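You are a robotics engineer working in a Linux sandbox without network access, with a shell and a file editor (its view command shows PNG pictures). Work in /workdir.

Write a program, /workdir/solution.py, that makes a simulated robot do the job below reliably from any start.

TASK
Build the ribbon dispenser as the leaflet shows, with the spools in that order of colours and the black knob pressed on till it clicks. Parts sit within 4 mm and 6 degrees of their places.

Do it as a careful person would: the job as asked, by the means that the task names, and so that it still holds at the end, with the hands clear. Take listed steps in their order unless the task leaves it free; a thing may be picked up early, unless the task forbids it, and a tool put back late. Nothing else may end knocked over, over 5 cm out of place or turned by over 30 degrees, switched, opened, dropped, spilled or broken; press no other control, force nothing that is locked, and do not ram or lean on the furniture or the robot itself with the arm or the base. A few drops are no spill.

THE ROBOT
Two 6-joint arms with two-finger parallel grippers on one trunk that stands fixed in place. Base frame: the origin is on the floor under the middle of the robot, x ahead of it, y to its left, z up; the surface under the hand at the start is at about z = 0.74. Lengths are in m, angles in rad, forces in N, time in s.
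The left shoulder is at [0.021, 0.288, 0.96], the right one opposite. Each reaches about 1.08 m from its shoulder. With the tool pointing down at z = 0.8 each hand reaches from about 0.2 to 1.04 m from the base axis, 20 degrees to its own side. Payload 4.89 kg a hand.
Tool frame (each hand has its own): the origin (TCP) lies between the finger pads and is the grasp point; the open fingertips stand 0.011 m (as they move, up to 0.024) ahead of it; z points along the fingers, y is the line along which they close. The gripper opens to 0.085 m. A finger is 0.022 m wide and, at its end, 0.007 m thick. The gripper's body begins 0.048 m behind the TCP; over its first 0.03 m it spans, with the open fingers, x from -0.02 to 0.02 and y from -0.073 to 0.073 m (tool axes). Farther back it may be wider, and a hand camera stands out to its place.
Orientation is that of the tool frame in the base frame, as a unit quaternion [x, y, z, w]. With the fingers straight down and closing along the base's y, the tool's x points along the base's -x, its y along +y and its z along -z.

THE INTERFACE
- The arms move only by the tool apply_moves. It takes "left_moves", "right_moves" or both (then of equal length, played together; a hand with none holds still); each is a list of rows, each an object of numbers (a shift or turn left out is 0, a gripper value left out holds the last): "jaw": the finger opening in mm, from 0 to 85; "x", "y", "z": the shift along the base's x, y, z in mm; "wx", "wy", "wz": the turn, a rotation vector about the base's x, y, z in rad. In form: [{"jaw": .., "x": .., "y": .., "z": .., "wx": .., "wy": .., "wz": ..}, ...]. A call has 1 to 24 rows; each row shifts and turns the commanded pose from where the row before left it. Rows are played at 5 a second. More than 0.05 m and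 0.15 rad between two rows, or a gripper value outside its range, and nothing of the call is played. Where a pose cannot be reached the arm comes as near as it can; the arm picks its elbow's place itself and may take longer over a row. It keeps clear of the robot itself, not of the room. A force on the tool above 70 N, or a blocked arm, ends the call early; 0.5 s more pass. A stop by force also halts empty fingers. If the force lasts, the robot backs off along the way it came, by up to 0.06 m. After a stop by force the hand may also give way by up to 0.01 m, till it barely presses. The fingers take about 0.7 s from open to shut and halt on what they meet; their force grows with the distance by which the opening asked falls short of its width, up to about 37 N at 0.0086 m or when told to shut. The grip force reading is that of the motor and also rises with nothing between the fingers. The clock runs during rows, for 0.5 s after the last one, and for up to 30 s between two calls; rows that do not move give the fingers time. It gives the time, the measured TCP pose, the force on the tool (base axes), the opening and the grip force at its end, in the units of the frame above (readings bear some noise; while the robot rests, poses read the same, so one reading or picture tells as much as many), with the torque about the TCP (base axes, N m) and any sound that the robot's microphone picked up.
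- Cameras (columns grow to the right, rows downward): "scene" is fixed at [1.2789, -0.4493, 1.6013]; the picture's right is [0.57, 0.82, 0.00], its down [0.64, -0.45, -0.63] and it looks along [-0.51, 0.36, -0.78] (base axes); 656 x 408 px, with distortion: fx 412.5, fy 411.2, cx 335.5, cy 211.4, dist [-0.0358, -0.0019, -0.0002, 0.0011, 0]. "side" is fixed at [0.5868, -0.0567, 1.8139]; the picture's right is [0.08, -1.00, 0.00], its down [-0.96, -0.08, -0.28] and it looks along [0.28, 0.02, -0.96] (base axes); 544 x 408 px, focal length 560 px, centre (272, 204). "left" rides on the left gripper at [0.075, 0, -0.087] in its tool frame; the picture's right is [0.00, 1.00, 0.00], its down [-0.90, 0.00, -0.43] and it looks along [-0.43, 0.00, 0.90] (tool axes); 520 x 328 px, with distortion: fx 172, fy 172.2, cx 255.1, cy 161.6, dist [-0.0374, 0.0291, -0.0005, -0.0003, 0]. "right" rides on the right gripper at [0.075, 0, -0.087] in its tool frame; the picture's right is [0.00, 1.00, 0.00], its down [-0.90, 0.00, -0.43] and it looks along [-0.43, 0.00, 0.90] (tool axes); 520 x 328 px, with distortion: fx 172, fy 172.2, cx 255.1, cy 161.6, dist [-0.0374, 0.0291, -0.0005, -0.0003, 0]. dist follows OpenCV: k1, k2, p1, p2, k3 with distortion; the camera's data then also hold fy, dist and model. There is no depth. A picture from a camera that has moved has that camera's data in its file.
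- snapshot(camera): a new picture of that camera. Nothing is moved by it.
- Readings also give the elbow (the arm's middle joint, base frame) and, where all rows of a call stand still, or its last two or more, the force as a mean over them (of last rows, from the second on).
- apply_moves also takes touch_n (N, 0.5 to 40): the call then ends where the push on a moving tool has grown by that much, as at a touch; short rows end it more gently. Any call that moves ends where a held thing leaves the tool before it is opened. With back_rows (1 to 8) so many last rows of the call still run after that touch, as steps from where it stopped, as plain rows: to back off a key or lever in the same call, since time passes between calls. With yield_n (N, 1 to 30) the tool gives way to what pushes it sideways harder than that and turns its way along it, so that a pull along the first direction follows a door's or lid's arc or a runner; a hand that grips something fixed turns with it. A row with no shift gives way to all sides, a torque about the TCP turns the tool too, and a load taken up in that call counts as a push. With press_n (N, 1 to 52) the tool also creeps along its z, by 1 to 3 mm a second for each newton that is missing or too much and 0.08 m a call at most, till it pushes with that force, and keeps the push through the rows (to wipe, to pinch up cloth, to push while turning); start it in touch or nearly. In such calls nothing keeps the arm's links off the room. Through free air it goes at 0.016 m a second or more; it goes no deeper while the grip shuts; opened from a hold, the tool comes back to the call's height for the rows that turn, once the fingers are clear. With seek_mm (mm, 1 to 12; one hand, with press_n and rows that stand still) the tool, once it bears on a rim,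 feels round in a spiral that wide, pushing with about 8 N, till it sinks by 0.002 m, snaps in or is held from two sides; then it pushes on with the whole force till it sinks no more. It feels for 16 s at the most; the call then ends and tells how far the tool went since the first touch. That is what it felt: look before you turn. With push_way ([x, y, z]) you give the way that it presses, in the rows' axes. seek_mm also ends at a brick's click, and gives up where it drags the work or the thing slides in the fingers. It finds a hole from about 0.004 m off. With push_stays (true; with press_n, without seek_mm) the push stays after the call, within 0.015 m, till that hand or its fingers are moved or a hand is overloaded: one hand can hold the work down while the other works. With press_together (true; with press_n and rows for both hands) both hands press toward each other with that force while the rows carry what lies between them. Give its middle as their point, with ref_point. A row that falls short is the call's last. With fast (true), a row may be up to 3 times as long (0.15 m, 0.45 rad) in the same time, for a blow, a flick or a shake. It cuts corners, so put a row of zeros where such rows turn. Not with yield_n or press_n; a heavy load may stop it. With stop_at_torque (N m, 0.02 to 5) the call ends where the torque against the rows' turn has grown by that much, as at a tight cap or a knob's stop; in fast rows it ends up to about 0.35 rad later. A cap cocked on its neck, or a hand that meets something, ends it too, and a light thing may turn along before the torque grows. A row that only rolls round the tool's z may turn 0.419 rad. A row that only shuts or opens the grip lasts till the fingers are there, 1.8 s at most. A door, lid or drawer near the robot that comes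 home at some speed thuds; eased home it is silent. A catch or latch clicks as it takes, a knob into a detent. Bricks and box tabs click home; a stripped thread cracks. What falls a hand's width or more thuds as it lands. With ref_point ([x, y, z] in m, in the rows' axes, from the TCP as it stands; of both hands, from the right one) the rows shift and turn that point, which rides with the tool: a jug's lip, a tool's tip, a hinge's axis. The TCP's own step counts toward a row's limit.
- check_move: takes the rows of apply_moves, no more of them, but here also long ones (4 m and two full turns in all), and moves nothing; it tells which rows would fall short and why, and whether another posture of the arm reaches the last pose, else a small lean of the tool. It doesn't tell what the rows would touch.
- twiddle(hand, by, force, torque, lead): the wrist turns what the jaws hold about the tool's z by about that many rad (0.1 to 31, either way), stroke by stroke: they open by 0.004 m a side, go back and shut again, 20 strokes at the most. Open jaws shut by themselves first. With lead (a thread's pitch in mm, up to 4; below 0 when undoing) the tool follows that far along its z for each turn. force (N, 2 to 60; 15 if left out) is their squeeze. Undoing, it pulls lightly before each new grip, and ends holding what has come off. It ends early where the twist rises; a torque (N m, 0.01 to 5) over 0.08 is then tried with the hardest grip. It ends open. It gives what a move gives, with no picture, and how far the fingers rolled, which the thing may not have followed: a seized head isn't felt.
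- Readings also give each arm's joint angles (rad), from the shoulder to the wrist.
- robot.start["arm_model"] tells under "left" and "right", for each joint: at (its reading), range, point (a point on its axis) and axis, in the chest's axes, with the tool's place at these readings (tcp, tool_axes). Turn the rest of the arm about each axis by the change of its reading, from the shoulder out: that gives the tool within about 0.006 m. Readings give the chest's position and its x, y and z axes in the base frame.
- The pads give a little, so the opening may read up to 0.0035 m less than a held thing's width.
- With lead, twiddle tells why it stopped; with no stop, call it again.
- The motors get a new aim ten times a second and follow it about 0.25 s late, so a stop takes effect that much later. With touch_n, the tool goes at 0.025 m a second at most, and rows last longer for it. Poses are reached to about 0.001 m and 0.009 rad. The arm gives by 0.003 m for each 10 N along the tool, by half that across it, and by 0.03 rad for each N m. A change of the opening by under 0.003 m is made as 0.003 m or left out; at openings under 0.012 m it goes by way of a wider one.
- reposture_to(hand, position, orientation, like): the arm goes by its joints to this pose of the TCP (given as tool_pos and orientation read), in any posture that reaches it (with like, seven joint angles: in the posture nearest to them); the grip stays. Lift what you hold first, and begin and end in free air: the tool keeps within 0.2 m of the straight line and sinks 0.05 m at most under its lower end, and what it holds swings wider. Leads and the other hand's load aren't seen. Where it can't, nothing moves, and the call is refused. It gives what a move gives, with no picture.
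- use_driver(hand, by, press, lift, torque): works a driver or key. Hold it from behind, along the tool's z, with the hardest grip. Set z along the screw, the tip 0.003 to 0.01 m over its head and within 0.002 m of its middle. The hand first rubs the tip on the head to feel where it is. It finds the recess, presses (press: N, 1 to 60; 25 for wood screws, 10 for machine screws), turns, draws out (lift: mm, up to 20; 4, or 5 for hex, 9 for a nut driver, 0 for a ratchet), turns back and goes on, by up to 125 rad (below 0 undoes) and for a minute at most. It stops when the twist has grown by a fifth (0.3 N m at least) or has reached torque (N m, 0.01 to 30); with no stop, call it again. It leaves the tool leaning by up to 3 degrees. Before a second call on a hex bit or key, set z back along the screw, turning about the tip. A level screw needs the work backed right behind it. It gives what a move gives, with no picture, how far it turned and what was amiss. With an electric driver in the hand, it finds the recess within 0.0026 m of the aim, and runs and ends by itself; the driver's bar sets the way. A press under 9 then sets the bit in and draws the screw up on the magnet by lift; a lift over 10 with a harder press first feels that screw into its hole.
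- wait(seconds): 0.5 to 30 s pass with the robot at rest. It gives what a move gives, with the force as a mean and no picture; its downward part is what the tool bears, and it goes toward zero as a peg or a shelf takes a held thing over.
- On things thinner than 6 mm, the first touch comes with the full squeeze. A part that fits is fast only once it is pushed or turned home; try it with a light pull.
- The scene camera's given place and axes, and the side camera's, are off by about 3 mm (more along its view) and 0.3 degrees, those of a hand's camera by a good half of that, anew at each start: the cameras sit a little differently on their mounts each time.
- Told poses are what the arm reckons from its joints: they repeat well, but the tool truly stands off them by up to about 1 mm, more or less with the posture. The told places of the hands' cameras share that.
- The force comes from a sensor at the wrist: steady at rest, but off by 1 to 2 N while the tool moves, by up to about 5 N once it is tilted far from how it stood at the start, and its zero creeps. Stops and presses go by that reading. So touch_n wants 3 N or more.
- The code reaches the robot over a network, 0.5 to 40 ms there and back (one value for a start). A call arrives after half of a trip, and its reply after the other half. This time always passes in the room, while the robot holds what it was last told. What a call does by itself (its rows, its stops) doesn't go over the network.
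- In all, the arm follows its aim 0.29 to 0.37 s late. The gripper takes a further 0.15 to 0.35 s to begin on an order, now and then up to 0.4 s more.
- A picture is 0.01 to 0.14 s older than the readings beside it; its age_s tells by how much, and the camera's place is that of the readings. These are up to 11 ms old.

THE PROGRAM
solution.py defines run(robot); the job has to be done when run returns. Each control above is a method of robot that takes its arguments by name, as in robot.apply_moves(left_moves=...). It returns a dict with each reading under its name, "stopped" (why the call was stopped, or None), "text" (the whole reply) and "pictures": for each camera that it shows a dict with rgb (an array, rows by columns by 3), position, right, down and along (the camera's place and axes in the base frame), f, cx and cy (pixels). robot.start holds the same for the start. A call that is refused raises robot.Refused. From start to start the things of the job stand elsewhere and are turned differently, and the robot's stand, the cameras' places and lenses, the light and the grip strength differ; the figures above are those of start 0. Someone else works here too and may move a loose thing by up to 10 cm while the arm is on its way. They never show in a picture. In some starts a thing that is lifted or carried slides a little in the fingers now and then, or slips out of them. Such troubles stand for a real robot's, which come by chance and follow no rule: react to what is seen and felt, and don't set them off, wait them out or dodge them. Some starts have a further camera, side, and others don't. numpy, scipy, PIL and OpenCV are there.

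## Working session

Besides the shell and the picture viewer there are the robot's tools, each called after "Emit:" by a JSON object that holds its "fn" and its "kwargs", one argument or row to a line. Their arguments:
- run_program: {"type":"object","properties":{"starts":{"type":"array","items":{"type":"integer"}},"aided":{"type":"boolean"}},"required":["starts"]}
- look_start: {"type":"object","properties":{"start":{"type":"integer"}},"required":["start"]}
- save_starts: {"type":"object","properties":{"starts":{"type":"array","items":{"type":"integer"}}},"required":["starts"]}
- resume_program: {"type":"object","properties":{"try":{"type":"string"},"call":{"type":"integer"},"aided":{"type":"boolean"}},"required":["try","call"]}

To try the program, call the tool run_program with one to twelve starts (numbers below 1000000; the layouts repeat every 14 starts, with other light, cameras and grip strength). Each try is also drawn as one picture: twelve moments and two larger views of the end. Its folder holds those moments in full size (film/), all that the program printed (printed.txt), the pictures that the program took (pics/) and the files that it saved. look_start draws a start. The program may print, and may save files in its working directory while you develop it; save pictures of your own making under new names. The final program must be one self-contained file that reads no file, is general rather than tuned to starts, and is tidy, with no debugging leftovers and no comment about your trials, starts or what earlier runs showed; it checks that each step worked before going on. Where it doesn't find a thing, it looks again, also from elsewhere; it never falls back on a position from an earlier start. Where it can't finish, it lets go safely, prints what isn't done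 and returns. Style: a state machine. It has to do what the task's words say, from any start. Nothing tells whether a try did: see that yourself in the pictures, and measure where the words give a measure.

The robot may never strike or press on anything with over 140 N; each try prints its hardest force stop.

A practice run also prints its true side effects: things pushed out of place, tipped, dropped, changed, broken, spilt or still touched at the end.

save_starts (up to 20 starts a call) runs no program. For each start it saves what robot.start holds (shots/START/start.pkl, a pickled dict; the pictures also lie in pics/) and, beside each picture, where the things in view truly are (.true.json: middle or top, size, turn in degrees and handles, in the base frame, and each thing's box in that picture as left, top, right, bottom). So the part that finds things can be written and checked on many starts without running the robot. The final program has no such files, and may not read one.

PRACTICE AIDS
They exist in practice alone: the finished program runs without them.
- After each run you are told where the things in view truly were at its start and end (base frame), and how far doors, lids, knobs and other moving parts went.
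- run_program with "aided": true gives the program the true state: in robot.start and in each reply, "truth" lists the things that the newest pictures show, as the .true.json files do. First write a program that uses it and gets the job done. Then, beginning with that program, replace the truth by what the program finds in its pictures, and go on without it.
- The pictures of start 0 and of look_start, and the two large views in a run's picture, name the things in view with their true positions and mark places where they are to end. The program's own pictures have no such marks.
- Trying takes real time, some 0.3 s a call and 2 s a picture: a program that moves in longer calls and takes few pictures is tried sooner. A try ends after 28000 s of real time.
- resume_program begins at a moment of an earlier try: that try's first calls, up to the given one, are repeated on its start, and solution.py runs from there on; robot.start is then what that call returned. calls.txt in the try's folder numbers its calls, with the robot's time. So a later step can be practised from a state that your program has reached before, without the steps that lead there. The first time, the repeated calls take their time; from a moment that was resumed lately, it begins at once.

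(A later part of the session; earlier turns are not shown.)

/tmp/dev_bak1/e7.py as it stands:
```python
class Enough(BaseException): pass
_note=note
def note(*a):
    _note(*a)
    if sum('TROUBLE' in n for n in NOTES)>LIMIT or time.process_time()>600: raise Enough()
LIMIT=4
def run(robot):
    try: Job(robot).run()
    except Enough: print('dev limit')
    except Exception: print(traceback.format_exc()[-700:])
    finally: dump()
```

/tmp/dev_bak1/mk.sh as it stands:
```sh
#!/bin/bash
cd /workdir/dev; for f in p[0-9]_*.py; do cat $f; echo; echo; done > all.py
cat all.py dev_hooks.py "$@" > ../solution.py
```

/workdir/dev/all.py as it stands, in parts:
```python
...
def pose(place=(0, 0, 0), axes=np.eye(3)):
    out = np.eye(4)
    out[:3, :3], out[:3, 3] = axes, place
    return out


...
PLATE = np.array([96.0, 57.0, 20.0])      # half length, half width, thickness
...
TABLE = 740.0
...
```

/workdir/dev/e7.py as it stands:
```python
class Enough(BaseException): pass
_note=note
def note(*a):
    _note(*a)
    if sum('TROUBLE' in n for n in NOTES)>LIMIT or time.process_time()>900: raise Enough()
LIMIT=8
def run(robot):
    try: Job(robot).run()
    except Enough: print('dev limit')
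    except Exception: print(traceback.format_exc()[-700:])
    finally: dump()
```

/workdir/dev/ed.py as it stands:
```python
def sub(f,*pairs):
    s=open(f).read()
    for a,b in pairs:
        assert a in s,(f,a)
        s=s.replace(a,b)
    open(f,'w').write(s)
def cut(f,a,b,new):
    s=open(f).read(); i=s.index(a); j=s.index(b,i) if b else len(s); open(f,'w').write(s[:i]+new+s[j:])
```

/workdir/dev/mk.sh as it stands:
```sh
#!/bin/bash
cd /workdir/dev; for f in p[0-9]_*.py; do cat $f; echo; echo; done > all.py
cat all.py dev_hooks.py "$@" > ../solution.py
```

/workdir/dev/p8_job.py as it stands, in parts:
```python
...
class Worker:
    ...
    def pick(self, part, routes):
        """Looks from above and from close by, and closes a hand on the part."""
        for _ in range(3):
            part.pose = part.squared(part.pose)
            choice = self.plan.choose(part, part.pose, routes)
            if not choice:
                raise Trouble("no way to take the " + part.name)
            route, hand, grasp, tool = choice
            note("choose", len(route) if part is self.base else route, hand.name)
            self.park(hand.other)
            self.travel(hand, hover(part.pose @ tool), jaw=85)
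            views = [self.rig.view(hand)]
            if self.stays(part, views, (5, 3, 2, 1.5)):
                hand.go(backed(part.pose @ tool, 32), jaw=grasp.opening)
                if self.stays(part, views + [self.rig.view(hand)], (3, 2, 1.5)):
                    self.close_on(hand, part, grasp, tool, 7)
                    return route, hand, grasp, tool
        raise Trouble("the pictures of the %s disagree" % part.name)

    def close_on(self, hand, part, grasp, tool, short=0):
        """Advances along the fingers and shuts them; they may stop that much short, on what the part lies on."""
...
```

```bash
cd /workdir/dev; cat > /tmp/ed42.py <<'E'
from ed import *
sub('p8_job.py',('''                    self.close_on(hand, part, grasp, tool, 7)
''','''                    if part is self.base:
                        part.pose[2, 3] = TABLE + PLATE[2]      # truer than by a camera that is not yet calibrated
                    self.close_on(hand, part, grasp, tool, 7)
'''))
E
./py /tmp/ed42.py; cat e9.py; ./mk.sh e9.py
```

```text
exec(open('/workdir/dev/e7.py').read().replace('>900','>1100'))
LIMIT=11
_travel=Worker.travel; _play=Hand.play; DROPS={}; RNG=[]
def travel_(s,hand,goal,**k):
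    p=hand.held
    if not RNG:
        RNG.append(np.random.default_rng(int(s.rig.robot.start['pictures']['scene']['rgb'].sum())))
        r=RNG[0]; sc=s.scene
        pool=[sc.cheeks[r.integers(2)],sc.spools[r.integers(1,3)],sc.spools[r.integers(3,5)],sc.spindle,sc.knob,sc.bar]
        for i in r.choice(6,3,replace=False): DROPS[pool[i]]=r.integers(2) if pool[i].kind in('spool','knob') else 0
    if p in DROPS:
        DROPS[p]-=1
        if DROPS[p]<0: hand.drop=True; del DROPS[p]
    _travel(s,hand,goal,**k)
def play_(s,rows,**o):
    if getattr(s,'drop',False) and s.held and len(rows)>3:
        s.drop=False; k=int(RNG[0].integers(3,min(len(rows),16))); rows=[dict(r) for r in rows[:k+3]]
        rows[k-1]['jaw']=min(85.,s.width+22); held,s.held=s.held,None
        _play(s,rows); _play(s,[{'jaw':85.}]); s.held=held; s.slipped=True
        note('DROP',held.name,k,(s.tool@s.grip)[:3,3]); print(NOTES[-1][:70])
        return 'the %s has slipped out'%held.name
    return _play(s,rows,**o)
Worker.travel=travel_; Hand.play=play_
```

Emit:
{"fn": "run_program", "kwargs": {
  "starts": [133,134,135,136,137,138,139,140,141,142,143,144],
  "aided": true
}}

```text
start 133: the program ran to its end; ended at 1157 s after 734 calls; force stops 0; side effects: none; picture: runs/024_start133/film.png
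truly, at the start (base frame, m): dispenser base middle [0.86, -0.017, 0.755], turned -180.0 degrees; purple satin spool middle [0.798, 0.339, 0.757], turned -127.0 degrees; teal satin spool middle [0.911, 0.21, 0.757], turned 75.0 degrees; yellow satin spool middle [0.877, 0.367, 0.757], turned -102.0 degrees; pink satin spool middle [0.78, 0.225, 0.757], turned -163.0 degrees; red satin spool middle [0.985, 0.272, 0.751], turned 178.0 degrees; beech cheek middle [0.907, -0.182, 0.777], turned -90.0 degrees; beech cheek middle [0.907, -0.242, 0.777], turned -90.0 degrees; spindle middle [0.826, -0.262, 0.76], turned 0.0 degrees; brass guide bar middle [0.772, -0.262, 0.76], turned -180.0 degrees; end knob middle [0.977, -0.322, 0.753], turned -160.0 degrees; spool board middle [0.852, 0.303, 0.743], turned -90.0 degrees; frame board middle [0.857, -0.267, 0.749], turned -90.0 degrees
truly, at the end (base frame, m): dispenser base middle [0.765, 0.0, 0.755], turned -90.0 degrees; purple satin spool middle [0.783, 0.052, 0.785], turned 0.0 degrees; teal satin spool middle [0.781, 0.026, 0.786], turned 0.0 degrees; yellow satin spool middle [0.783, 0.0, 0.786], turned 0.0 degrees; pink satin spool middle [0.783, -0.026, 0.786], turned 0.0 degrees; red satin spool middle [0.782, -0.052, 0.785], turned -180.0 degrees; beech cheek middle [0.767, 0.07, 0.777], turned -90.0 degrees; beech cheek middle [0.767, -0.07, 0.777], turned -90.0 degrees; spindle middle [0.782, -0.001, 0.785], turned 0.0 degrees; brass guide bar middle [0.737, 0.0, 0.778], turned 0.0 degrees; end knob middle [0.783, 0.087, 0.785], turned 0.0 degrees
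344/83 DROP spool 2 6 [782.7  23.9 843.6]
344/83 TROUBLE right hand: the spool 2 has slipped out
541/109 DROP spool 4 6 [775.  168.3 853.4]
541/109 TROUBLE left hand: the spool 4 has slipped out
962/169 DROP guide bar 10 [735.5  -1.3 811.3]
962/169 TROUBLE right hand: the guide bar has slipped out
1058/251 TROUBLE the left hand has no place to watch from
The ribbon dispenser is built.

start 134: the program ran to its end; ended at 1093 s after 687 calls; force stops 0; side effects: none; picture: runs/024_start134/film.png
truly, at the start (base frame, m): dispenser base middle [0.79, 0.012, 0.755], turned -41.0 degrees; purple satin spool middle [0.76, 0.345, 0.757], turned -90.0 degrees; teal satin spool middle [0.85, 0.168, 0.755], turned -139.0 degrees; yellow satin spool middle [0.775, 0.417, 0.757], turned 10.0 degrees; pink satin spool middle [0.759, 0.237, 0.757], turned -157.0 degrees; red satin spool middle [0.873, 0.282, 0.757], turned -86.0 degrees; beech cheek middle [0.85, -0.178, 0.777], turned -91.0 degrees; beech cheek middle [0.849, -0.238, 0.777], turned -91.0 degrees; spindle middle [0.768, -0.257, 0.76], turned -1.0 degrees; brass guide bar middle [0.714, -0.256, 0.76], turned 179.0 degrees; end knob middle [0.893, -0.358, 0.756], turned 138.0 degrees; spool board middle [0.802, 0.303, 0.743], turned -90.0 degrees
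truly, at the end (base frame, m): dispenser base middle [0.766, -0.001, 0.755], turned -90.0 degrees; purple satin spool middle [0.782, 0.052, 0.785], turned 0.0 degrees; teal satin spool middle [0.784, 0.025, 0.786], turned 0.0 degrees; yellow satin spool middle [0.783, 0.0, 0.785], turned -180.0 degrees; pink satin spool middle [0.782, -0.026, 0.786], turned -179.0 degrees; red satin spool middle [0.784, -0.052, 0.785], turned -180.0 degrees; beech cheek middle [0.767, 0.069, 0.777], turned -90.0 degrees; beech cheek middle [0.767, -0.07, 0.777], turned -90.0 degrees; spindle middle [0.783, -0.001, 0.785], turned 0.0 degrees; brass guide bar middle [0.737, 0.0, 0.778], turned 0.0 degrees; end knob middle [0.783, 0.087, 0.785], turned 0.0 degrees
459/83 DROP spool 4 6 [770.9 173.5 854.6]
459/83 TROUBLE left hand: the spool 4 has slipped out
794/137 DROP knob 14 [797.5  94.5 842.1]
794/137 TROUBLE left hand: the knob has slipped out
977/181 DROP guide bar 7 [733.9 -29.4 837.2]
977/181 TROUBLE right hand: the guide bar has slipped out
The ribbon dispenser is built.

start 135: the program ran to its end; ended at 1598 s after 819 calls; force stops 0; side effects: disp guide on the floor; picture: runs/024_start135/film.png
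truly, at the start (base frame, m): dispenser base middle [0.905, -0.067, 0.755], turned -25.0 degrees; purple satin spool middle [0.825, 0.303, 0.757], turned 30.0 degrees; teal satin spool middle [0.818, 0.207, 0.757], turned 45.0 degrees; yellow satin spool middle [0.93, 0.368, 0.757], turned 149.0 degrees; pink satin spool middle [0.768, 0.08, 0.751], turned -169.0 degrees; red satin spool middle [0.954, 0.267, 0.754], turned -176.0 degrees; beech cheek middle [0.904, -0.234, 0.777], turned -94.0 degrees; beech cheek middle [0.899, -0.294, 0.777], turned -94.0 degrees; spindle middle [0.817, -0.308, 0.76], turned -4.0 degrees; brass guide bar middle [0.763, -0.304, 0.76], turned 176.0 degrees; end knob middle [1.042, -0.305, 0.75], turned -82.0 degrees; spool board middle [0.852, 0.253, 0.743], turned -90.0 degrees; frame board middle [0.848, -0.315, 0.749], turned -94.0 degrees
truly, at the end (base frame, m): dispenser base middle [0.765, -0.065, 0.755], turned -89.0 degrees; purple satin spool middle [0.782, -0.012, 0.786], turned 1.0 degrees; teal satin spool middle [0.781, -0.039, 0.785], turned 1.0 degrees; yellow satin spool middle [0.781, -0.064, 0.786], turned -179.0 degrees; pink satin spool middle [0.782, -0.09, 0.786], turned 1.0 degrees; red satin spool middle [0.783, -0.117, 0.785], turned 1.0 degrees; beech cheek middle [0.764, 0.005, 0.777], turned -89.0 degrees; beech cheek middle [0.768, -0.135, 0.777], turned -89.0 degrees; spindle middle [0.782, -0.065, 0.785], turned 1.0 degrees; brass guide bar middle [0.456, -0.282, 0.009], turned 106.0 degrees; end knob middle [0.78, 0.022, 0.785], turned 1.0 degrees; frame board middle [0.848, -0.315, 0.749], turned -94.0 degrees; spool board middle [0.852, 0.253, 0.743], turned -90.0 degrees; leaflet middle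 [1.142, 0.042, 0.873], turned -86.0 degrees
468/90 TROUBLE the fingers did not close on the spool 4
532/97 DROP spool 4 7 [762.7  93.6 854.2]
532/97 TROUBLE left hand: the spool 4 has slipped out
724/124 DROP spindle 3 [ 784.8 -242.1  838.6]
724/124 TROUBLE right hand: the spindle has slipped out
1000/171 DROP guide bar 4 [ 746.7 -157.2  837. ]
1000/171 TROUBLE right hand: the guide bar has slipped out
1052/239 TROUBLE the guide bar is not where it was
1130/297 TROUBLE the guide bar is not where it was
1201/356 TROUBLE no way to take the guide bar
1274/409 TROUBLE the guide bar is not where it was
1353/475 TROUBLE the guide bar is not where it was
1434/554 TROUBLE the guide bar is not where it was
1518/625 TROUBLE the guide bar is not where it was
1598/698 TROUBLE no way to take the guide bar
dev limit

start 136: the program ran to its end; ended at 1165 s after 680 calls; force stops 0; side effects: none; picture: runs/024_start136/film.png
truly, at the start (base frame, m): dispenser base middle [0.861, -0.093, 0.755], turned -124.0 degrees; purple satin spool middle [0.82, 0.303, 0.757], turned 175.0 degrees; teal satin spool middle [0.895, 0.066, 0.756], turned 8.0 degrees; yellow satin spool middle [0.898, 0.279, 0.757], turned -90.0 degrees; pink satin spool middle [0.766, 0.086, 0.756], turned -81.0 degrees; red satin spool middle [0.903, 0.179, 0.757], turned 24.0 degrees; beech cheek middle [0.907, -0.282, 0.777], turned -90.0 degrees; beech cheek middle [0.907, -0.342, 0.777], turned -90.0 degrees; spindle middle [0.826, -0.362, 0.76], turned 0.0 degrees; brass guide bar middle [0.772, -0.362, 0.76], turned -180.0 degrees; end knob middle [0.933, -0.411, 0.756], turned -51.0 degrees; frame board middle [0.857, -0.367, 0.749], turned -90.0 degrees; spool board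 middle [0.856, 0.195, 0.743], turned -90.0 degrees
truly, at the end (base frame, m): dispenser base middle [0.764, -0.083, 0.755], turned -90.0 degrees; purple satin spool middle [0.782, -0.031, 0.786], turned 180.0 degrees; teal satin spool middle [0.78, -0.057, 0.785], turned 0.0 degrees; yellow satin spool middle [0.781, -0.083, 0.785], turned -2.0 degrees; pink satin spool middle [0.78, -0.109, 0.786], turned 0.0 degrees; red satin spool middle [0.781, -0.135, 0.785], turned 180.0 degrees; beech cheek middle [0.765, -0.013, 0.777], turned -90.0 degrees; beech cheek middle [0.765, -0.153, 0.777], turned -90.0 degrees; spindle middle [0.781, -0.084, 0.785], turned 0.0 degrees; brass guide bar middle [0.735, -0.083, 0.778], turned 180.0 degrees; end knob middle [0.781, 0.004, 0.785], turned 0.0 degrees
165/64 DROP left cheek 13 [763.  -13.1 789.4]
165/64 TROUBLE right hand: the left cheek has slipped out
634/194 DROP spool 4 3 [778.7 -79.8 852.6]
634/194 TROUBLE right hand: the spool 4 has slipped out
1061/261 DROP guide bar 7 [ 741.5 -138.7  836. ]
1061/261 TROUBLE right hand: the guide bar has slipped out
The ribbon dispenser is built.

start 137: the program ran to its end; ended at 1168 s after 715 calls; force stops 0; side effects: none; picture: runs/024_start137/film.png
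truly, at the start (base frame, m): dispenser base middle [0.859, -0.024, 0.755], turned 40.0 degrees; purple satin spool middle [0.831, 0.299, 0.757], turned -92.0 degrees; teal satin spool middle [0.911, 0.171, 0.757], turned -92.0 degrees; yellow satin spool middle [0.917, 0.338, 0.757], turned -92.0 degrees; pink satin spool middle [0.829, 0.215, 0.757], turned -92.0 degrees; red satin spool middle [0.945, 0.258, 0.757], turned 37.0 degrees; beech cheek middle [0.907, -0.232, 0.777], turned -90.0 degrees; beech cheek middle [0.907, -0.292, 0.777], turned -90.0 degrees; spindle middle [0.826, -0.312, 0.76], turned 0.0 degrees; brass guide bar middle [0.772, -0.312, 0.76], turned -180.0 degrees; end knob middle [0.709, -0.275, 0.75], turned -95.0 degrees; spool board middle [0.872, 0.256, 0.743], turned -92.0 degrees; frame board middle [0.857, -0.317, 0.749], turned -90.0 degrees
truly, at the end (base frame, m): dispenser base middle [0.764, -0.038, 0.755], turned -91.0 degrees; purple satin spool middle [0.782, 0.014, 0.786], turned -1.0 degrees; teal satin spool middle [0.781, -0.012, 0.785], turned -1.0 degrees; yellow satin spool middle [0.78, -0.038, 0.786], turned -1.0 degrees; pink satin spool middle [0.781, -0.064, 0.785], turned -1.0 degrees; red satin spool middle [0.78, -0.09, 0.785], turned 179.0 degrees; beech cheek middle [0.766, 0.032, 0.777], turned -91.0 degrees; beech cheek middle [0.764, -0.108, 0.777], turned -91.0 degrees; spindle middle [0.781, -0.039, 0.785], turned -1.0 degrees; brass guide bar middle [0.735, -0.037, 0.778], turned -1.0 degrees; end knob middle [0.782, 0.049, 0.785], turned -1.0 degrees
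459/87 DROP spool 4 4 [779.7 -55.9 853.5]
459/87 TROUBLE right hand: the spool 4 has slipped out
766/124 DROP knob 12 [750.5 -41.8 838.6]
766/124 TROUBLE left hand: the knob has slipped out
955/166 DROP guide bar 9 [737.  -66.8 838.9]
955/166 TROUBLE right hand: the guide bar has slipped out
1052/242 TROUBLE the left hand has no place to watch from
The ribbon dispenser is built.

start 138: the program ran to its end; ended at 1173 s after 723 calls; force stops 0; side effects: none; picture: runs/024_start138/film.png
truly, at the start (base frame, m): dispenser base middle [0.837, -0.008, 0.755], turned -75.0 degrees; purple satin spool middle [0.752, 0.353, 0.757], turned -92.0 degrees; teal satin spool middle [0.785, 0.18, 0.756], turned 50.0 degrees; yellow satin spool middle [0.854, 0.409, 0.757], turned -85.0 degrees; pink satin spool middle [0.749, 0.269, 0.757], turned -92.0 degrees; red satin spool middle [0.887, 0.307, 0.755], turned -169.0 degrees; beech cheek middle [0.857, -0.182, 0.777], turned -90.0 degrees; beech cheek middle [0.857, -0.242, 0.777], turned -90.0 degrees; spindle middle [0.776, -0.262, 0.76], turned 0.0 degrees; brass guide bar middle [0.722, -0.262, 0.76], turned -180.0 degrees; end knob middle [0.833, -0.326, 0.756], turned 68.0 degrees; frame board middle [0.807, -0.267, 0.749], turned -90.0 degrees; spool board middle [0.792, 0.31, 0.743], turned -92.0 degrees
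truly, at the end (base frame, m): dispenser base middle [0.764, -0.017, 0.755], turned -91.0 degrees; purple satin spool middle [0.781, 0.035, 0.786], turned -1.0 degrees; teal satin spool middle [0.781, 0.009, 0.785], turned 179.0 degrees; yellow satin spool middle [0.782, -0.017, 0.785], turned 179.0 degrees; pink satin spool middle [0.78, -0.043, 0.785], turned -1.0 degrees; red satin spool middle [0.78, -0.07, 0.785], turned -1.0 degrees; beech cheek middle [0.766, 0.053, 0.777], turned -91.0 degrees; beech cheek middle [0.765, -0.087, 0.777], turned -91.0 degrees; spindle middle [0.781, -0.018, 0.785], turned -1.0 degrees; brass guide bar middle [0.736, -0.017, 0.778], turned -1.0 degrees; end knob middle [0.782, 0.07, 0.785], turned 179.0 degrees
217/68 DROP right cheek 8 [765.7 -80.4 813.8]
217/68 TROUBLE right hand: the right cheek has slipped out
391/89 DROP spool 2 11 [769.9 146.5 852. ]
391/89 TROUBLE left hand: the spool 2 has slipped out
847/155 DROP knob 4 [848.5 -29.4 835.4]
847/155 TROUBLE left hand: the knob has slipped out
899/212 TROUBLE the spindle is not where it was
978/272 TROUBLE the spindle is not where it was
The ribbon dispenser is built.

start 139: the program ran to its end; ended at 1095 s after 684 calls; force stops 0; side effects: none; picture: runs/024_start139/film.png
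truly, at the start (base frame, m): dispenser base middle [0.767, -0.106, 0.755], turned 178.0 degrees; purple satin spool middle [0.789, 0.292, 0.757], turned 98.0 degrees; teal satin spool middle [0.865, 0.112, 0.757], turned -21.0 degrees; yellow satin spool middle [0.861, 0.283, 0.757], turned -93.0 degrees; pink satin spool middle [0.738, 0.126, 0.757], turned -96.0 degrees; red satin spool middle [0.84, 0.208, 0.757], turned 153.0 degrees; beech cheek middle [0.841, -0.265, 0.777], turned -86.0 degrees; beech cheek middle [0.846, -0.325, 0.777], turned -86.0 degrees; spindle middle [0.766, -0.351, 0.76], turned 4.0 degrees; brass guide bar middle [0.713, -0.355, 0.76], turned -176.0 degrees; end knob middle [0.944, -0.47, 0.75], turned 30.0 degrees; frame board middle [0.798, -0.353, 0.749], turned -86.0 degrees; spool board middle [0.815, 0.201, 0.743], turned -93.0 degrees
truly, at the end (base frame, m): dispenser base middle [0.79, -0.068, 0.755], turned -90.0 degrees; purple satin spool middle [0.808, -0.016, 0.786], turned 180.0 degrees; teal satin spool middle [0.806, -0.042, 0.786], turned 0.0 degrees; yellow satin spool middle [0.807, -0.068, 0.785], turned 0.0 degrees; pink satin spool middle [0.808, -0.094, 0.785], turned 0.0 degrees; red satin spool middle [0.807, -0.12, 0.786], turned 0.0 degrees; beech cheek middle [0.791, 0.002, 0.777], turned -90.0 degrees; beech cheek middle [0.791, -0.138, 0.777], turned -90.0 degrees; spindle middle [0.807, -0.069, 0.785], turned 0.0 degrees; brass guide bar middle [0.76, -0.068, 0.778], turned 0.0 degrees; end knob middle [0.806, 0.019, 0.785], turned -180.0 degrees
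207/77 DROP right cheek 9 [ 790.6 -141.1  796.9]
207/77 TROUBLE right hand: the right cheek has slipped out
652/205 DROP spool 5 6 [805.1  12.  852. ]
652/205 TROUBLE right hand: the spool 5 has slipped out
783/221 DROP spindle 4 [ 806.3 -250.6  838.3]
783/221 TROUBLE right hand: the spindle has slipped out
The ribbon dispenser is built.

start 140: the program ran to its end; ended at 1151 s after 673 calls; force stops 0; side effects: none; picture: runs/024_start140/film.png
truly, at the start (base frame, m): dispenser base middle [0.86, -0.036, 0.755], turned -37.0 degrees; purple satin spool middle [0.796, 0.323, 0.757], turned -57.0 degrees; teal satin spool middle [0.852, 0.141, 0.757], turned -79.0 degrees; yellow satin spool middle [0.888, 0.361, 0.757], turned 167.0 degrees; pink satin spool middle [0.76, 0.208, 0.755], turned 63.0 degrees; red satin spool middle [0.909, 0.23, 0.757], turned -5.0 degrees; beech cheek middle [0.915, -0.232, 0.777], turned -90.0 degrees; beech cheek middle [0.915, -0.292, 0.777], turned -90.0 degrees; spindle middle [0.834, -0.312, 0.76], turned 0.0 degrees; brass guide bar middle [0.78, -0.312, 0.76], turned 180.0 degrees; end knob middle [0.965, -0.426, 0.756], turned 131.0 degrees; frame board middle [0.865, -0.317, 0.749], turned -90.0 degrees; spool board middle [0.852, 0.253, 0.743], turned -90.0 degrees
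truly, at the end (base frame, m): dispenser base middle [0.767, -0.029, 0.755], turned -89.0 degrees; purple satin spool middle [0.784, 0.023, 0.786], turned -179.0 degrees; teal satin spool middle [0.784, -0.002, 0.786], turned 1.0 degrees; yellow satin spool middle [0.785, -0.028, 0.785], turned 1.0 degrees; pink satin spool middle [0.783, -0.054, 0.786], turned -179.0 degrees; red satin spool middle [0.784, -0.081, 0.786], turned 180.0 degrees; beech cheek middle [0.767, 0.041, 0.777], turned -89.0 degrees; beech cheek middle [0.769, -0.099, 0.777], turned -89.0 degrees; spindle middle [0.784, -0.03, 0.785], turned 1.0 degrees; brass guide bar middle [0.738, -0.029, 0.778], turned 1.0 degrees; end knob middle [0.783, 0.058, 0.785], turned -179.0 degrees
168/65 DROP left cheek 14 [765.8  41.  790.2]
168/65 TROUBLE right hand: the left cheek has slipped out
843/218 DROP knob 10 [ 902.2 -139.1  838.2]
843/218 TROUBLE right hand: the knob has slipped out
1031/259 DROP guide bar 9 [737.8 -29.  836.2]
1031/259 TROUBLE right hand: the guide bar has slipped out
The ribbon dispenser is built.

start 141: the program ran to its end; ended at 1086 s after 696 calls; force stops 0; side effects: none; picture: runs/024_start141/film.png
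truly, at the start (base frame, m): dispenser base middle [0.85, -0.004, 0.755], turned -123.0 degrees; purple satin spool middle [0.759, 0.358, 0.757], turned -90.0 degrees; teal satin spool middle [0.788, 0.177, 0.755], turned -164.0 degrees; yellow satin spool middle [0.88, 0.397, 0.757], turned -86.0 degrees; pink satin spool middle [0.758, 0.274, 0.757], turned -90.0 degrees; red satin spool middle [0.889, 0.254, 0.756], turned 125.0 degrees; beech cheek middle [0.849, -0.172, 0.777], turned -88.0 degrees; beech cheek middle [0.85, -0.232, 0.777], turned -88.0 degrees; spindle middle [0.77, -0.255, 0.76], turned 2.0 degrees; brass guide bar middle [0.716, -0.256, 0.76], turned -178.0 degrees; end knob middle [0.981, -0.303, 0.75], turned -173.0 degrees; spool board middle [0.801, 0.315, 0.743], turned -90.0 degrees; frame board middle [0.801, -0.259, 0.749], turned -88.0 degrees
truly, at the end (base frame, m): dispenser base middle [0.763, 0.01, 0.755], turned -89.0 degrees; purple satin spool middle [0.779, 0.062, 0.786], turned 1.0 degrees; teal satin spool middle [0.779, 0.037, 0.786], turned 1.0 degrees; yellow satin spool middle [0.78, 0.011, 0.786], turned -179.0 degrees; pink satin spool middle [0.782, -0.015, 0.786], turned -179.0 degrees; red satin spool middle [0.782, -0.041, 0.785], turned 1.0 degrees; beech cheek middle [0.763, 0.08, 0.777], turned -89.0 degrees; beech cheek middle [0.766, -0.06, 0.777], turned -89.0 degrees; spindle middle [0.78, 0.01, 0.785], turned -179.0 degrees; brass guide bar middle [0.735, 0.01, 0.778], turned -179.0 degrees; end knob middle [0.779, 0.098, 0.785], turned -179.0 degrees
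469/82 TROUBLE the spool 4 is not where it was
668/105 DROP spindle 5 [ 784.4 -167.9  785.4]
668/105 TROUBLE right hand: the spindle has slipped out
827/133 DROP knob 9 [901.5 -66.8 837.4]
827/133 TROUBLE right hand: the knob has slipped out
972/159 DROP guide bar 9 [729.4   5.5 810.6]
972/159 TROUBLE right hand: the guide bar has slipped out
The ribbon dispenser is built.

start 142: the program ran to its end; ended at 961 s after 627 calls; force stops 0; side effects: none; picture: runs/024_start142/film.png
truly, at the start (base frame, m): dispenser base middle [0.803, -0.048, 0.755], turned -87.0 degrees; purple satin spool middle [0.775, 0.291, 0.757], turned -80.0 degrees; teal satin spool middle [0.787, 0.099, 0.754], turned -75.0 degrees; yellow satin spool middle [0.788, 0.364, 0.757], turned 16.0 degrees; pink satin spool middle [0.87, 0.104, 0.751], turned 121.0 degrees; red satin spool middle [0.918, 0.257, 0.755], turned 153.0 degrees; beech cheek middle [0.857, -0.232, 0.777], turned -90.0 degrees; beech cheek middle [0.857, -0.292, 0.777], turned -90.0 degrees; spindle middle [0.776, -0.312, 0.76], turned 0.0 degrees; brass guide bar middle [0.722, -0.312, 0.76], turned -180.0 degrees; end knob middle [0.661, -0.294, 0.75], turned 62.0 degrees; frame board middle [0.807, -0.317, 0.749], turned -90.0 degrees; spool board middle [0.824, 0.257, 0.743], turned -80.0 degrees
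truly, at the end (base frame, m): dispenser base middle [0.803, -0.043, 0.755], turned -87.0 degrees; purple satin spool middle [0.817, 0.01, 0.785], turned 3.0 degrees; teal satin spool middle [0.819, -0.016, 0.786], turned 3.0 degrees; yellow satin spool middle [0.82, -0.042, 0.785], turned -177.0 degrees; pink satin spool middle [0.82, -0.068, 0.786], turned 3.0 degrees; red satin spool middle [0.823, -0.094, 0.785], turned 3.0 degrees; beech cheek middle [0.8, 0.027, 0.777], turned -87.0 degrees; beech cheek middle [0.808, -0.113, 0.777], turned -87.0 degrees; spindle middle [0.82, -0.042, 0.785], turned 3.0 degrees; brass guide bar middle [0.774, -0.045, 0.778], turned 4.0 degrees; end knob middle [0.815, 0.045, 0.785], turned -177.0 degrees
466/94 DROP spool 4 4 [821.  -72.3 853.3]
466/94 TROUBLE right hand: the spool 4 has slipped out
863/152 DROP guide bar 6 [ 758.  -122.8  835.9]
863/152 TROUBLE right hand: the guide bar has slipped out
The ribbon dispenser is built.

start 143: the program ran to its end; ended at 1469 s after 865 calls; force stops 0; side effects: none; picture: runs/024_start143/film.png
truly, at the start (base frame, m): dispenser base middle [0.837, -0.081, 0.755], turned 156.0 degrees; purple satin spool middle [0.76, 0.245, 0.757], turned -90.0 degrees; teal satin spool middle [0.822, 0.061, 0.755], turned 13.0 degrees; yellow satin spool middle [0.844, 0.287, 0.757], turned -90.0 degrees; pink satin spool middle [0.711, 0.101, 0.756], turned 125.0 degrees; red satin spool middle [0.844, 0.203, 0.757], turned -90.0 degrees; beech cheek middle [0.823, -0.288, 0.777], turned -80.0 degrees; beech cheek middle [0.834, -0.347, 0.777], turned -80.0 degrees; spindle middle [0.757, -0.381, 0.76], turned 10.0 degrees; brass guide bar middle [0.704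, -0.39, 0.76], turned -170.0 degrees; end knob middle [0.984, -0.451, 0.75], turned -69.0 degrees; frame board middle [0.789, -0.38, 0.749], turned -80.0 degrees; spool board middle [0.802, 0.203, 0.743], turned -90.0 degrees
truly, at the end (base frame, m): dispenser base middle [0.766, -0.1, 0.755], turned -91.0 degrees; purple satin spool middle [0.783, -0.048, 0.785], turned -1.0 degrees; teal satin spool middle [0.784, -0.075, 0.786], turned 178.0 degrees; yellow satin spool middle [0.783, -0.101, 0.785], turned -2.0 degrees; pink satin spool middle [0.782, -0.126, 0.785], turned -1.0 degrees; red satin spool middle [0.781, -0.153, 0.785], turned 179.0 degrees; beech cheek middle [0.769, -0.03, 0.777], turned -91.0 degrees; beech cheek middle [0.766, -0.17, 0.777], turned -91.0 degrees; spindle middle [0.783, -0.101, 0.785], turned -1.0 degrees; brass guide bar middle [0.738, -0.1, 0.778], turned -1.0 degrees; end knob middle [0.785, -0.014, 0.785], turned 179.0 degrees
348/73 TROUBLE the spool 2 is not in the hand as it was taken
427/84 TROUBLE the spool 2 is not where it was
574/114 DROP spool 3 9 [779.7  47.8 832.6]
574/114 TROUBLE left hand: the spool 3 has slipped out
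1006/185 DROP knob 12 [806.3 -16.6 838.5]
1006/185 TROUBLE left hand: the knob has slipped out
1214/245 DROP guide bar 5 [ 715.1 -312.6  836.9]
1214/245 TROUBLE right hand: the guide bar has slipped out
1274/253 TROUBLE the fingers did not close on the guide bar
1335/263 TROUBLE the left hand has no place to watch from
The ribbon dispenser is built.

start 144: the program ran to its end; ended at 1111 s after 707 calls; force stops 0; side effects: none; picture: runs/024_start144/film.png
truly, at the start (base frame, m): dispenser base middle [0.824, -0.044, 0.755], turned 18.0 degrees; purple satin spool middle [0.773, 0.291, 0.757], turned -93.0 degrees; teal satin spool middle [0.845, 0.148, 0.757], turned 97.0 degrees; yellow satin spool middle [0.828, 0.36, 0.757], turned 15.0 degrees; pink satin spool middle [0.723, 0.177, 0.757], turned -179.0 degrees; red satin spool middle [0.919, 0.265, 0.754], turned -60.0 degrees; beech cheek middle [0.844, -0.237, 0.777], turned -100.0 degrees; beech cheek middle [0.834, -0.296, 0.777], turned -100.0 degrees; spindle middle [0.751, -0.302, 0.76], turned -10.0 degrees; brass guide bar middle [0.697, -0.292, 0.76], turned 170.0 degrees; end knob middle [0.866, -0.352, 0.756], turned -134.0 degrees; spool board middle [0.812, 0.247, 0.743], turned -93.0 degrees; frame board middle [0.78, -0.312, 0.749], turned -100.0 degrees
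truly, at the end (base frame, m): dispenser base middle [0.766, -0.034, 0.755], turned -90.0 degrees; purple satin spool middle [0.783, 0.018, 0.786], turned 0.0 degrees; teal satin spool middle [0.782, -0.007, 0.786], turned -180.0 degrees; yellow satin spool middle [0.782, -0.033, 0.785], turned 0.0 degrees; pink satin spool middle [0.783, -0.059, 0.785], turned -179.0 degrees; red satin spool middle [0.783, -0.086, 0.785], turned 179.0 degrees; beech cheek middle [0.766, 0.036, 0.777], turned -89.0 degrees; beech cheek middle [0.767, -0.104, 0.777], turned -90.0 degrees; spindle middle [0.783, -0.034, 0.785], turned 0.0 degrees; brass guide bar middle [0.737, -0.034, 0.778], turned -179.0 degrees; end knob middle [0.782, 0.053, 0.785], turned 0.0 degrees
450/77 DROP spool 4 11 [749.  144.8 853.5]
450/77 TROUBLE left hand: the spool 4 has slipped out
742/114 DROP knob 3 [ 868.8 -264.6  839.6]
742/114 TROUBLE right hand: the knob has slipped out
942/158 DROP guide bar 5 [ 719.1 -149.   837.8]
942/158 TROUBLE right hand: the guide bar has slipped out
1019/186 TROUBLE the fingers did not close on the guide bar
The ribbon dispenser is built.
```

```bash
cd /workdir/runs; for s in 133 137 143; do grep -B4 "no place to watch" 024_start$s/notes.txt | cut -c1-150| grep -v settle; done; echo; awk -F/ '$1>=847 && $1<=1040' 024_start138/notes.txt | cut -c1-130 | grep -E "spindle|==" | head -40; echo;  grep -B8 -A3 "spool 2 is not in the hand" 024_start143/notes.txt | cut -c1-150| grep -v settle
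```

```text
1055/251 closed guide bar 11.6 [ 1.1  0.1 -0.6] [-0.1  0.2  0.7] lean 45
1056/251 == FIT guide bar #665
1058/251 TROUBLE the left hand has no place to watch from
1048/242 closed guide bar 11.7 [-0.4  0.1  0.8] [0.4 0.2 0. ] lean 5
1049/242 == FIT guide bar #652
1052/242 TROUBLE the left hand has no place to watch from
1326/263 guide bar s0.60 w0.58 n293 at [ 727.2 -347.2  754.2] v244 d [ 0.4 -0.3 -0.1] [ 0.3  0.  -0.1]
1330/263 closed guide bar 11.6 [-0.2 -0.4  1.3] [ 0.8 -0.5 -0.5] lean 1
1331/263 == FIT guide bar #796
1335/263 TROUBLE the left hand has no place to watch from

847/155 == RECOVER knob #559
851/155 == SURVEY knob #561
870/166 == AUDIT knob #576
888/167 confirm spindle s0.72 w0.45 t1.0 n89 at [779.5 -12.9 786.9] v179 d [-1.7 -0.4  4.3] [0.8 0.1 0.5]
888/167 == NEXT knob #582
888/167 == INSPECT spindle #582
899/168 confirm spindle s0.59 w0.37 t1.0 n86 at [779.7 -13.4 788.3] v182 d [ 0.2 -0.5  1.3] [-2.2 -0.1 -0.5]
899/212 TROUBLE the spindle is not where it was
899/212 == RECOVER spindle #588
932/212 == SURVEY spindle #589
953/232 == NEXT spindle #604
953/232 == INSPECT spindle #604
978/232 confirm spindle s0.65 w0.50 t1.0 n84 at [781.9 -13.3 788.3] v192 d [ 0.7 -0.8  5.6] [ 2.  -0.  -0.6]
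978/272 TROUBLE the spindle is not where it was
978/272 == RECOVER spindle #610
1012/272 == SURVEY spindle #611
1028/274 confirm spindle s0.76 w0.67 t1.0 n91 at [780.1 -11.7 783.9] v199 d [-1.1  0.8  1.2] [-0.2 -0.  -0.1]
1028/275 == AUDIT spindle #626
1039/277 == NEXT spindle #632
1039/277 == INSPECT knob #632

331/71 spool 2 s0.76 w0.68 n272 at [822.9  60.7 755.5] v67 d [ 0.1  0.5 -0. ] [-0.6  0.5  0.9]
332/71 spool 2 s0.73 w0.64 n524 at [822.9  60.6 755.5] v68 d [ 0.1 -0.1  0.1] [-0.2 -0.3 -0.4]
339/71 closed spool 2 51.6 [0.2 0.1 0.5] [-0.   0.2 -0.5] lean 3
340/71 == HAND_OVER spool 2 #209
348/73 held spool 2 s0.31 w0.29 t0.8 n182 at [782.5  46.  835. ] v70 d [ 1.1 -0.5 -0.3] [  0.8 -13.1  19.6]
348/73 TROUBLE the spool 2 is not in the hand as it was taken
348/73 == RECOVER spool 2 #213
369/74 == SURVEY spool 2 #221
388/75 confirm base s0.65 w0.47 t0.9 n2451 at [ 767.  -102.1  760.7] v77 d [-0.1  0.2 -0.6] [-0.   0.5  0.1]
```

```bash
cd /workdir/dev; ls; cat final.sh; cat mk.sh; wc -l p*.py
```

```text
all.py
base.py
bench.py
dev_hooks.py
e1.py
e10.py
e2.py
e3.py
e4.py
e5.py
e6.py
e7.py
e8.py
e9.py
ed.py
final.sh
lv.py
lvo.py
mk.sh
mkck.py
models_dev.py
mont.py
old
p0_geom.py
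p1_parts.py
p2_grasps.py
p3_vision.py
p4_hand.py
p5_find.py
p6_scene.py
p7_plan.py
p8_job.py
py
replay.py
sim_plan.py
t1.py
t10.py
t11.py
t12.py
t13.py
t14.py
t15.py
t16.py
t17.py
t18.py
t19.py
t2.py
t20.py
t21.py
t22.py
t23.py
t24.py
t25.py
t26.py
t27.py
t28.py
t29.py
t3.py
t30.py
t31.py
t31o.py
t32.py
t4.py
t5.py
t6.py
t7.py
t8.py
t9.py
tf.py
vt.py
xb.py
#!/bin/bash
# builds the clean solution.py
cd /workdir/dev; ./mk.sh e7.py
python3 - <<'P'
import re
s=open('/workdir/dev/all.py').read()
s=''.join(l for l in s.splitlines(True) if not re.match(r'\s*(note\(|self\.views=views)',l)).rstrip()+'\n'
assert 'note(' not in s
compile(s,'solution','exec')
open('/workdir/solution.py','w').write(s)
P
wc /workdir/solution.py
#!/bin/bash
cd /workdir/dev; for f in p[0-9]_*.py; do cat $f; echo; echo; done > all.py
cat all.py dev_hooks.py "$@" > ../solution.py
   190 p0_geom.py
   141 p1_parts.py
    82 p2_grasps.py
   175 p3_vision.py
   152 p4_hand.py
   216 p5_find.py
   267 p6_scene.py
   273 p7_plan.py
   463 p8_job.py
  1959 total
```

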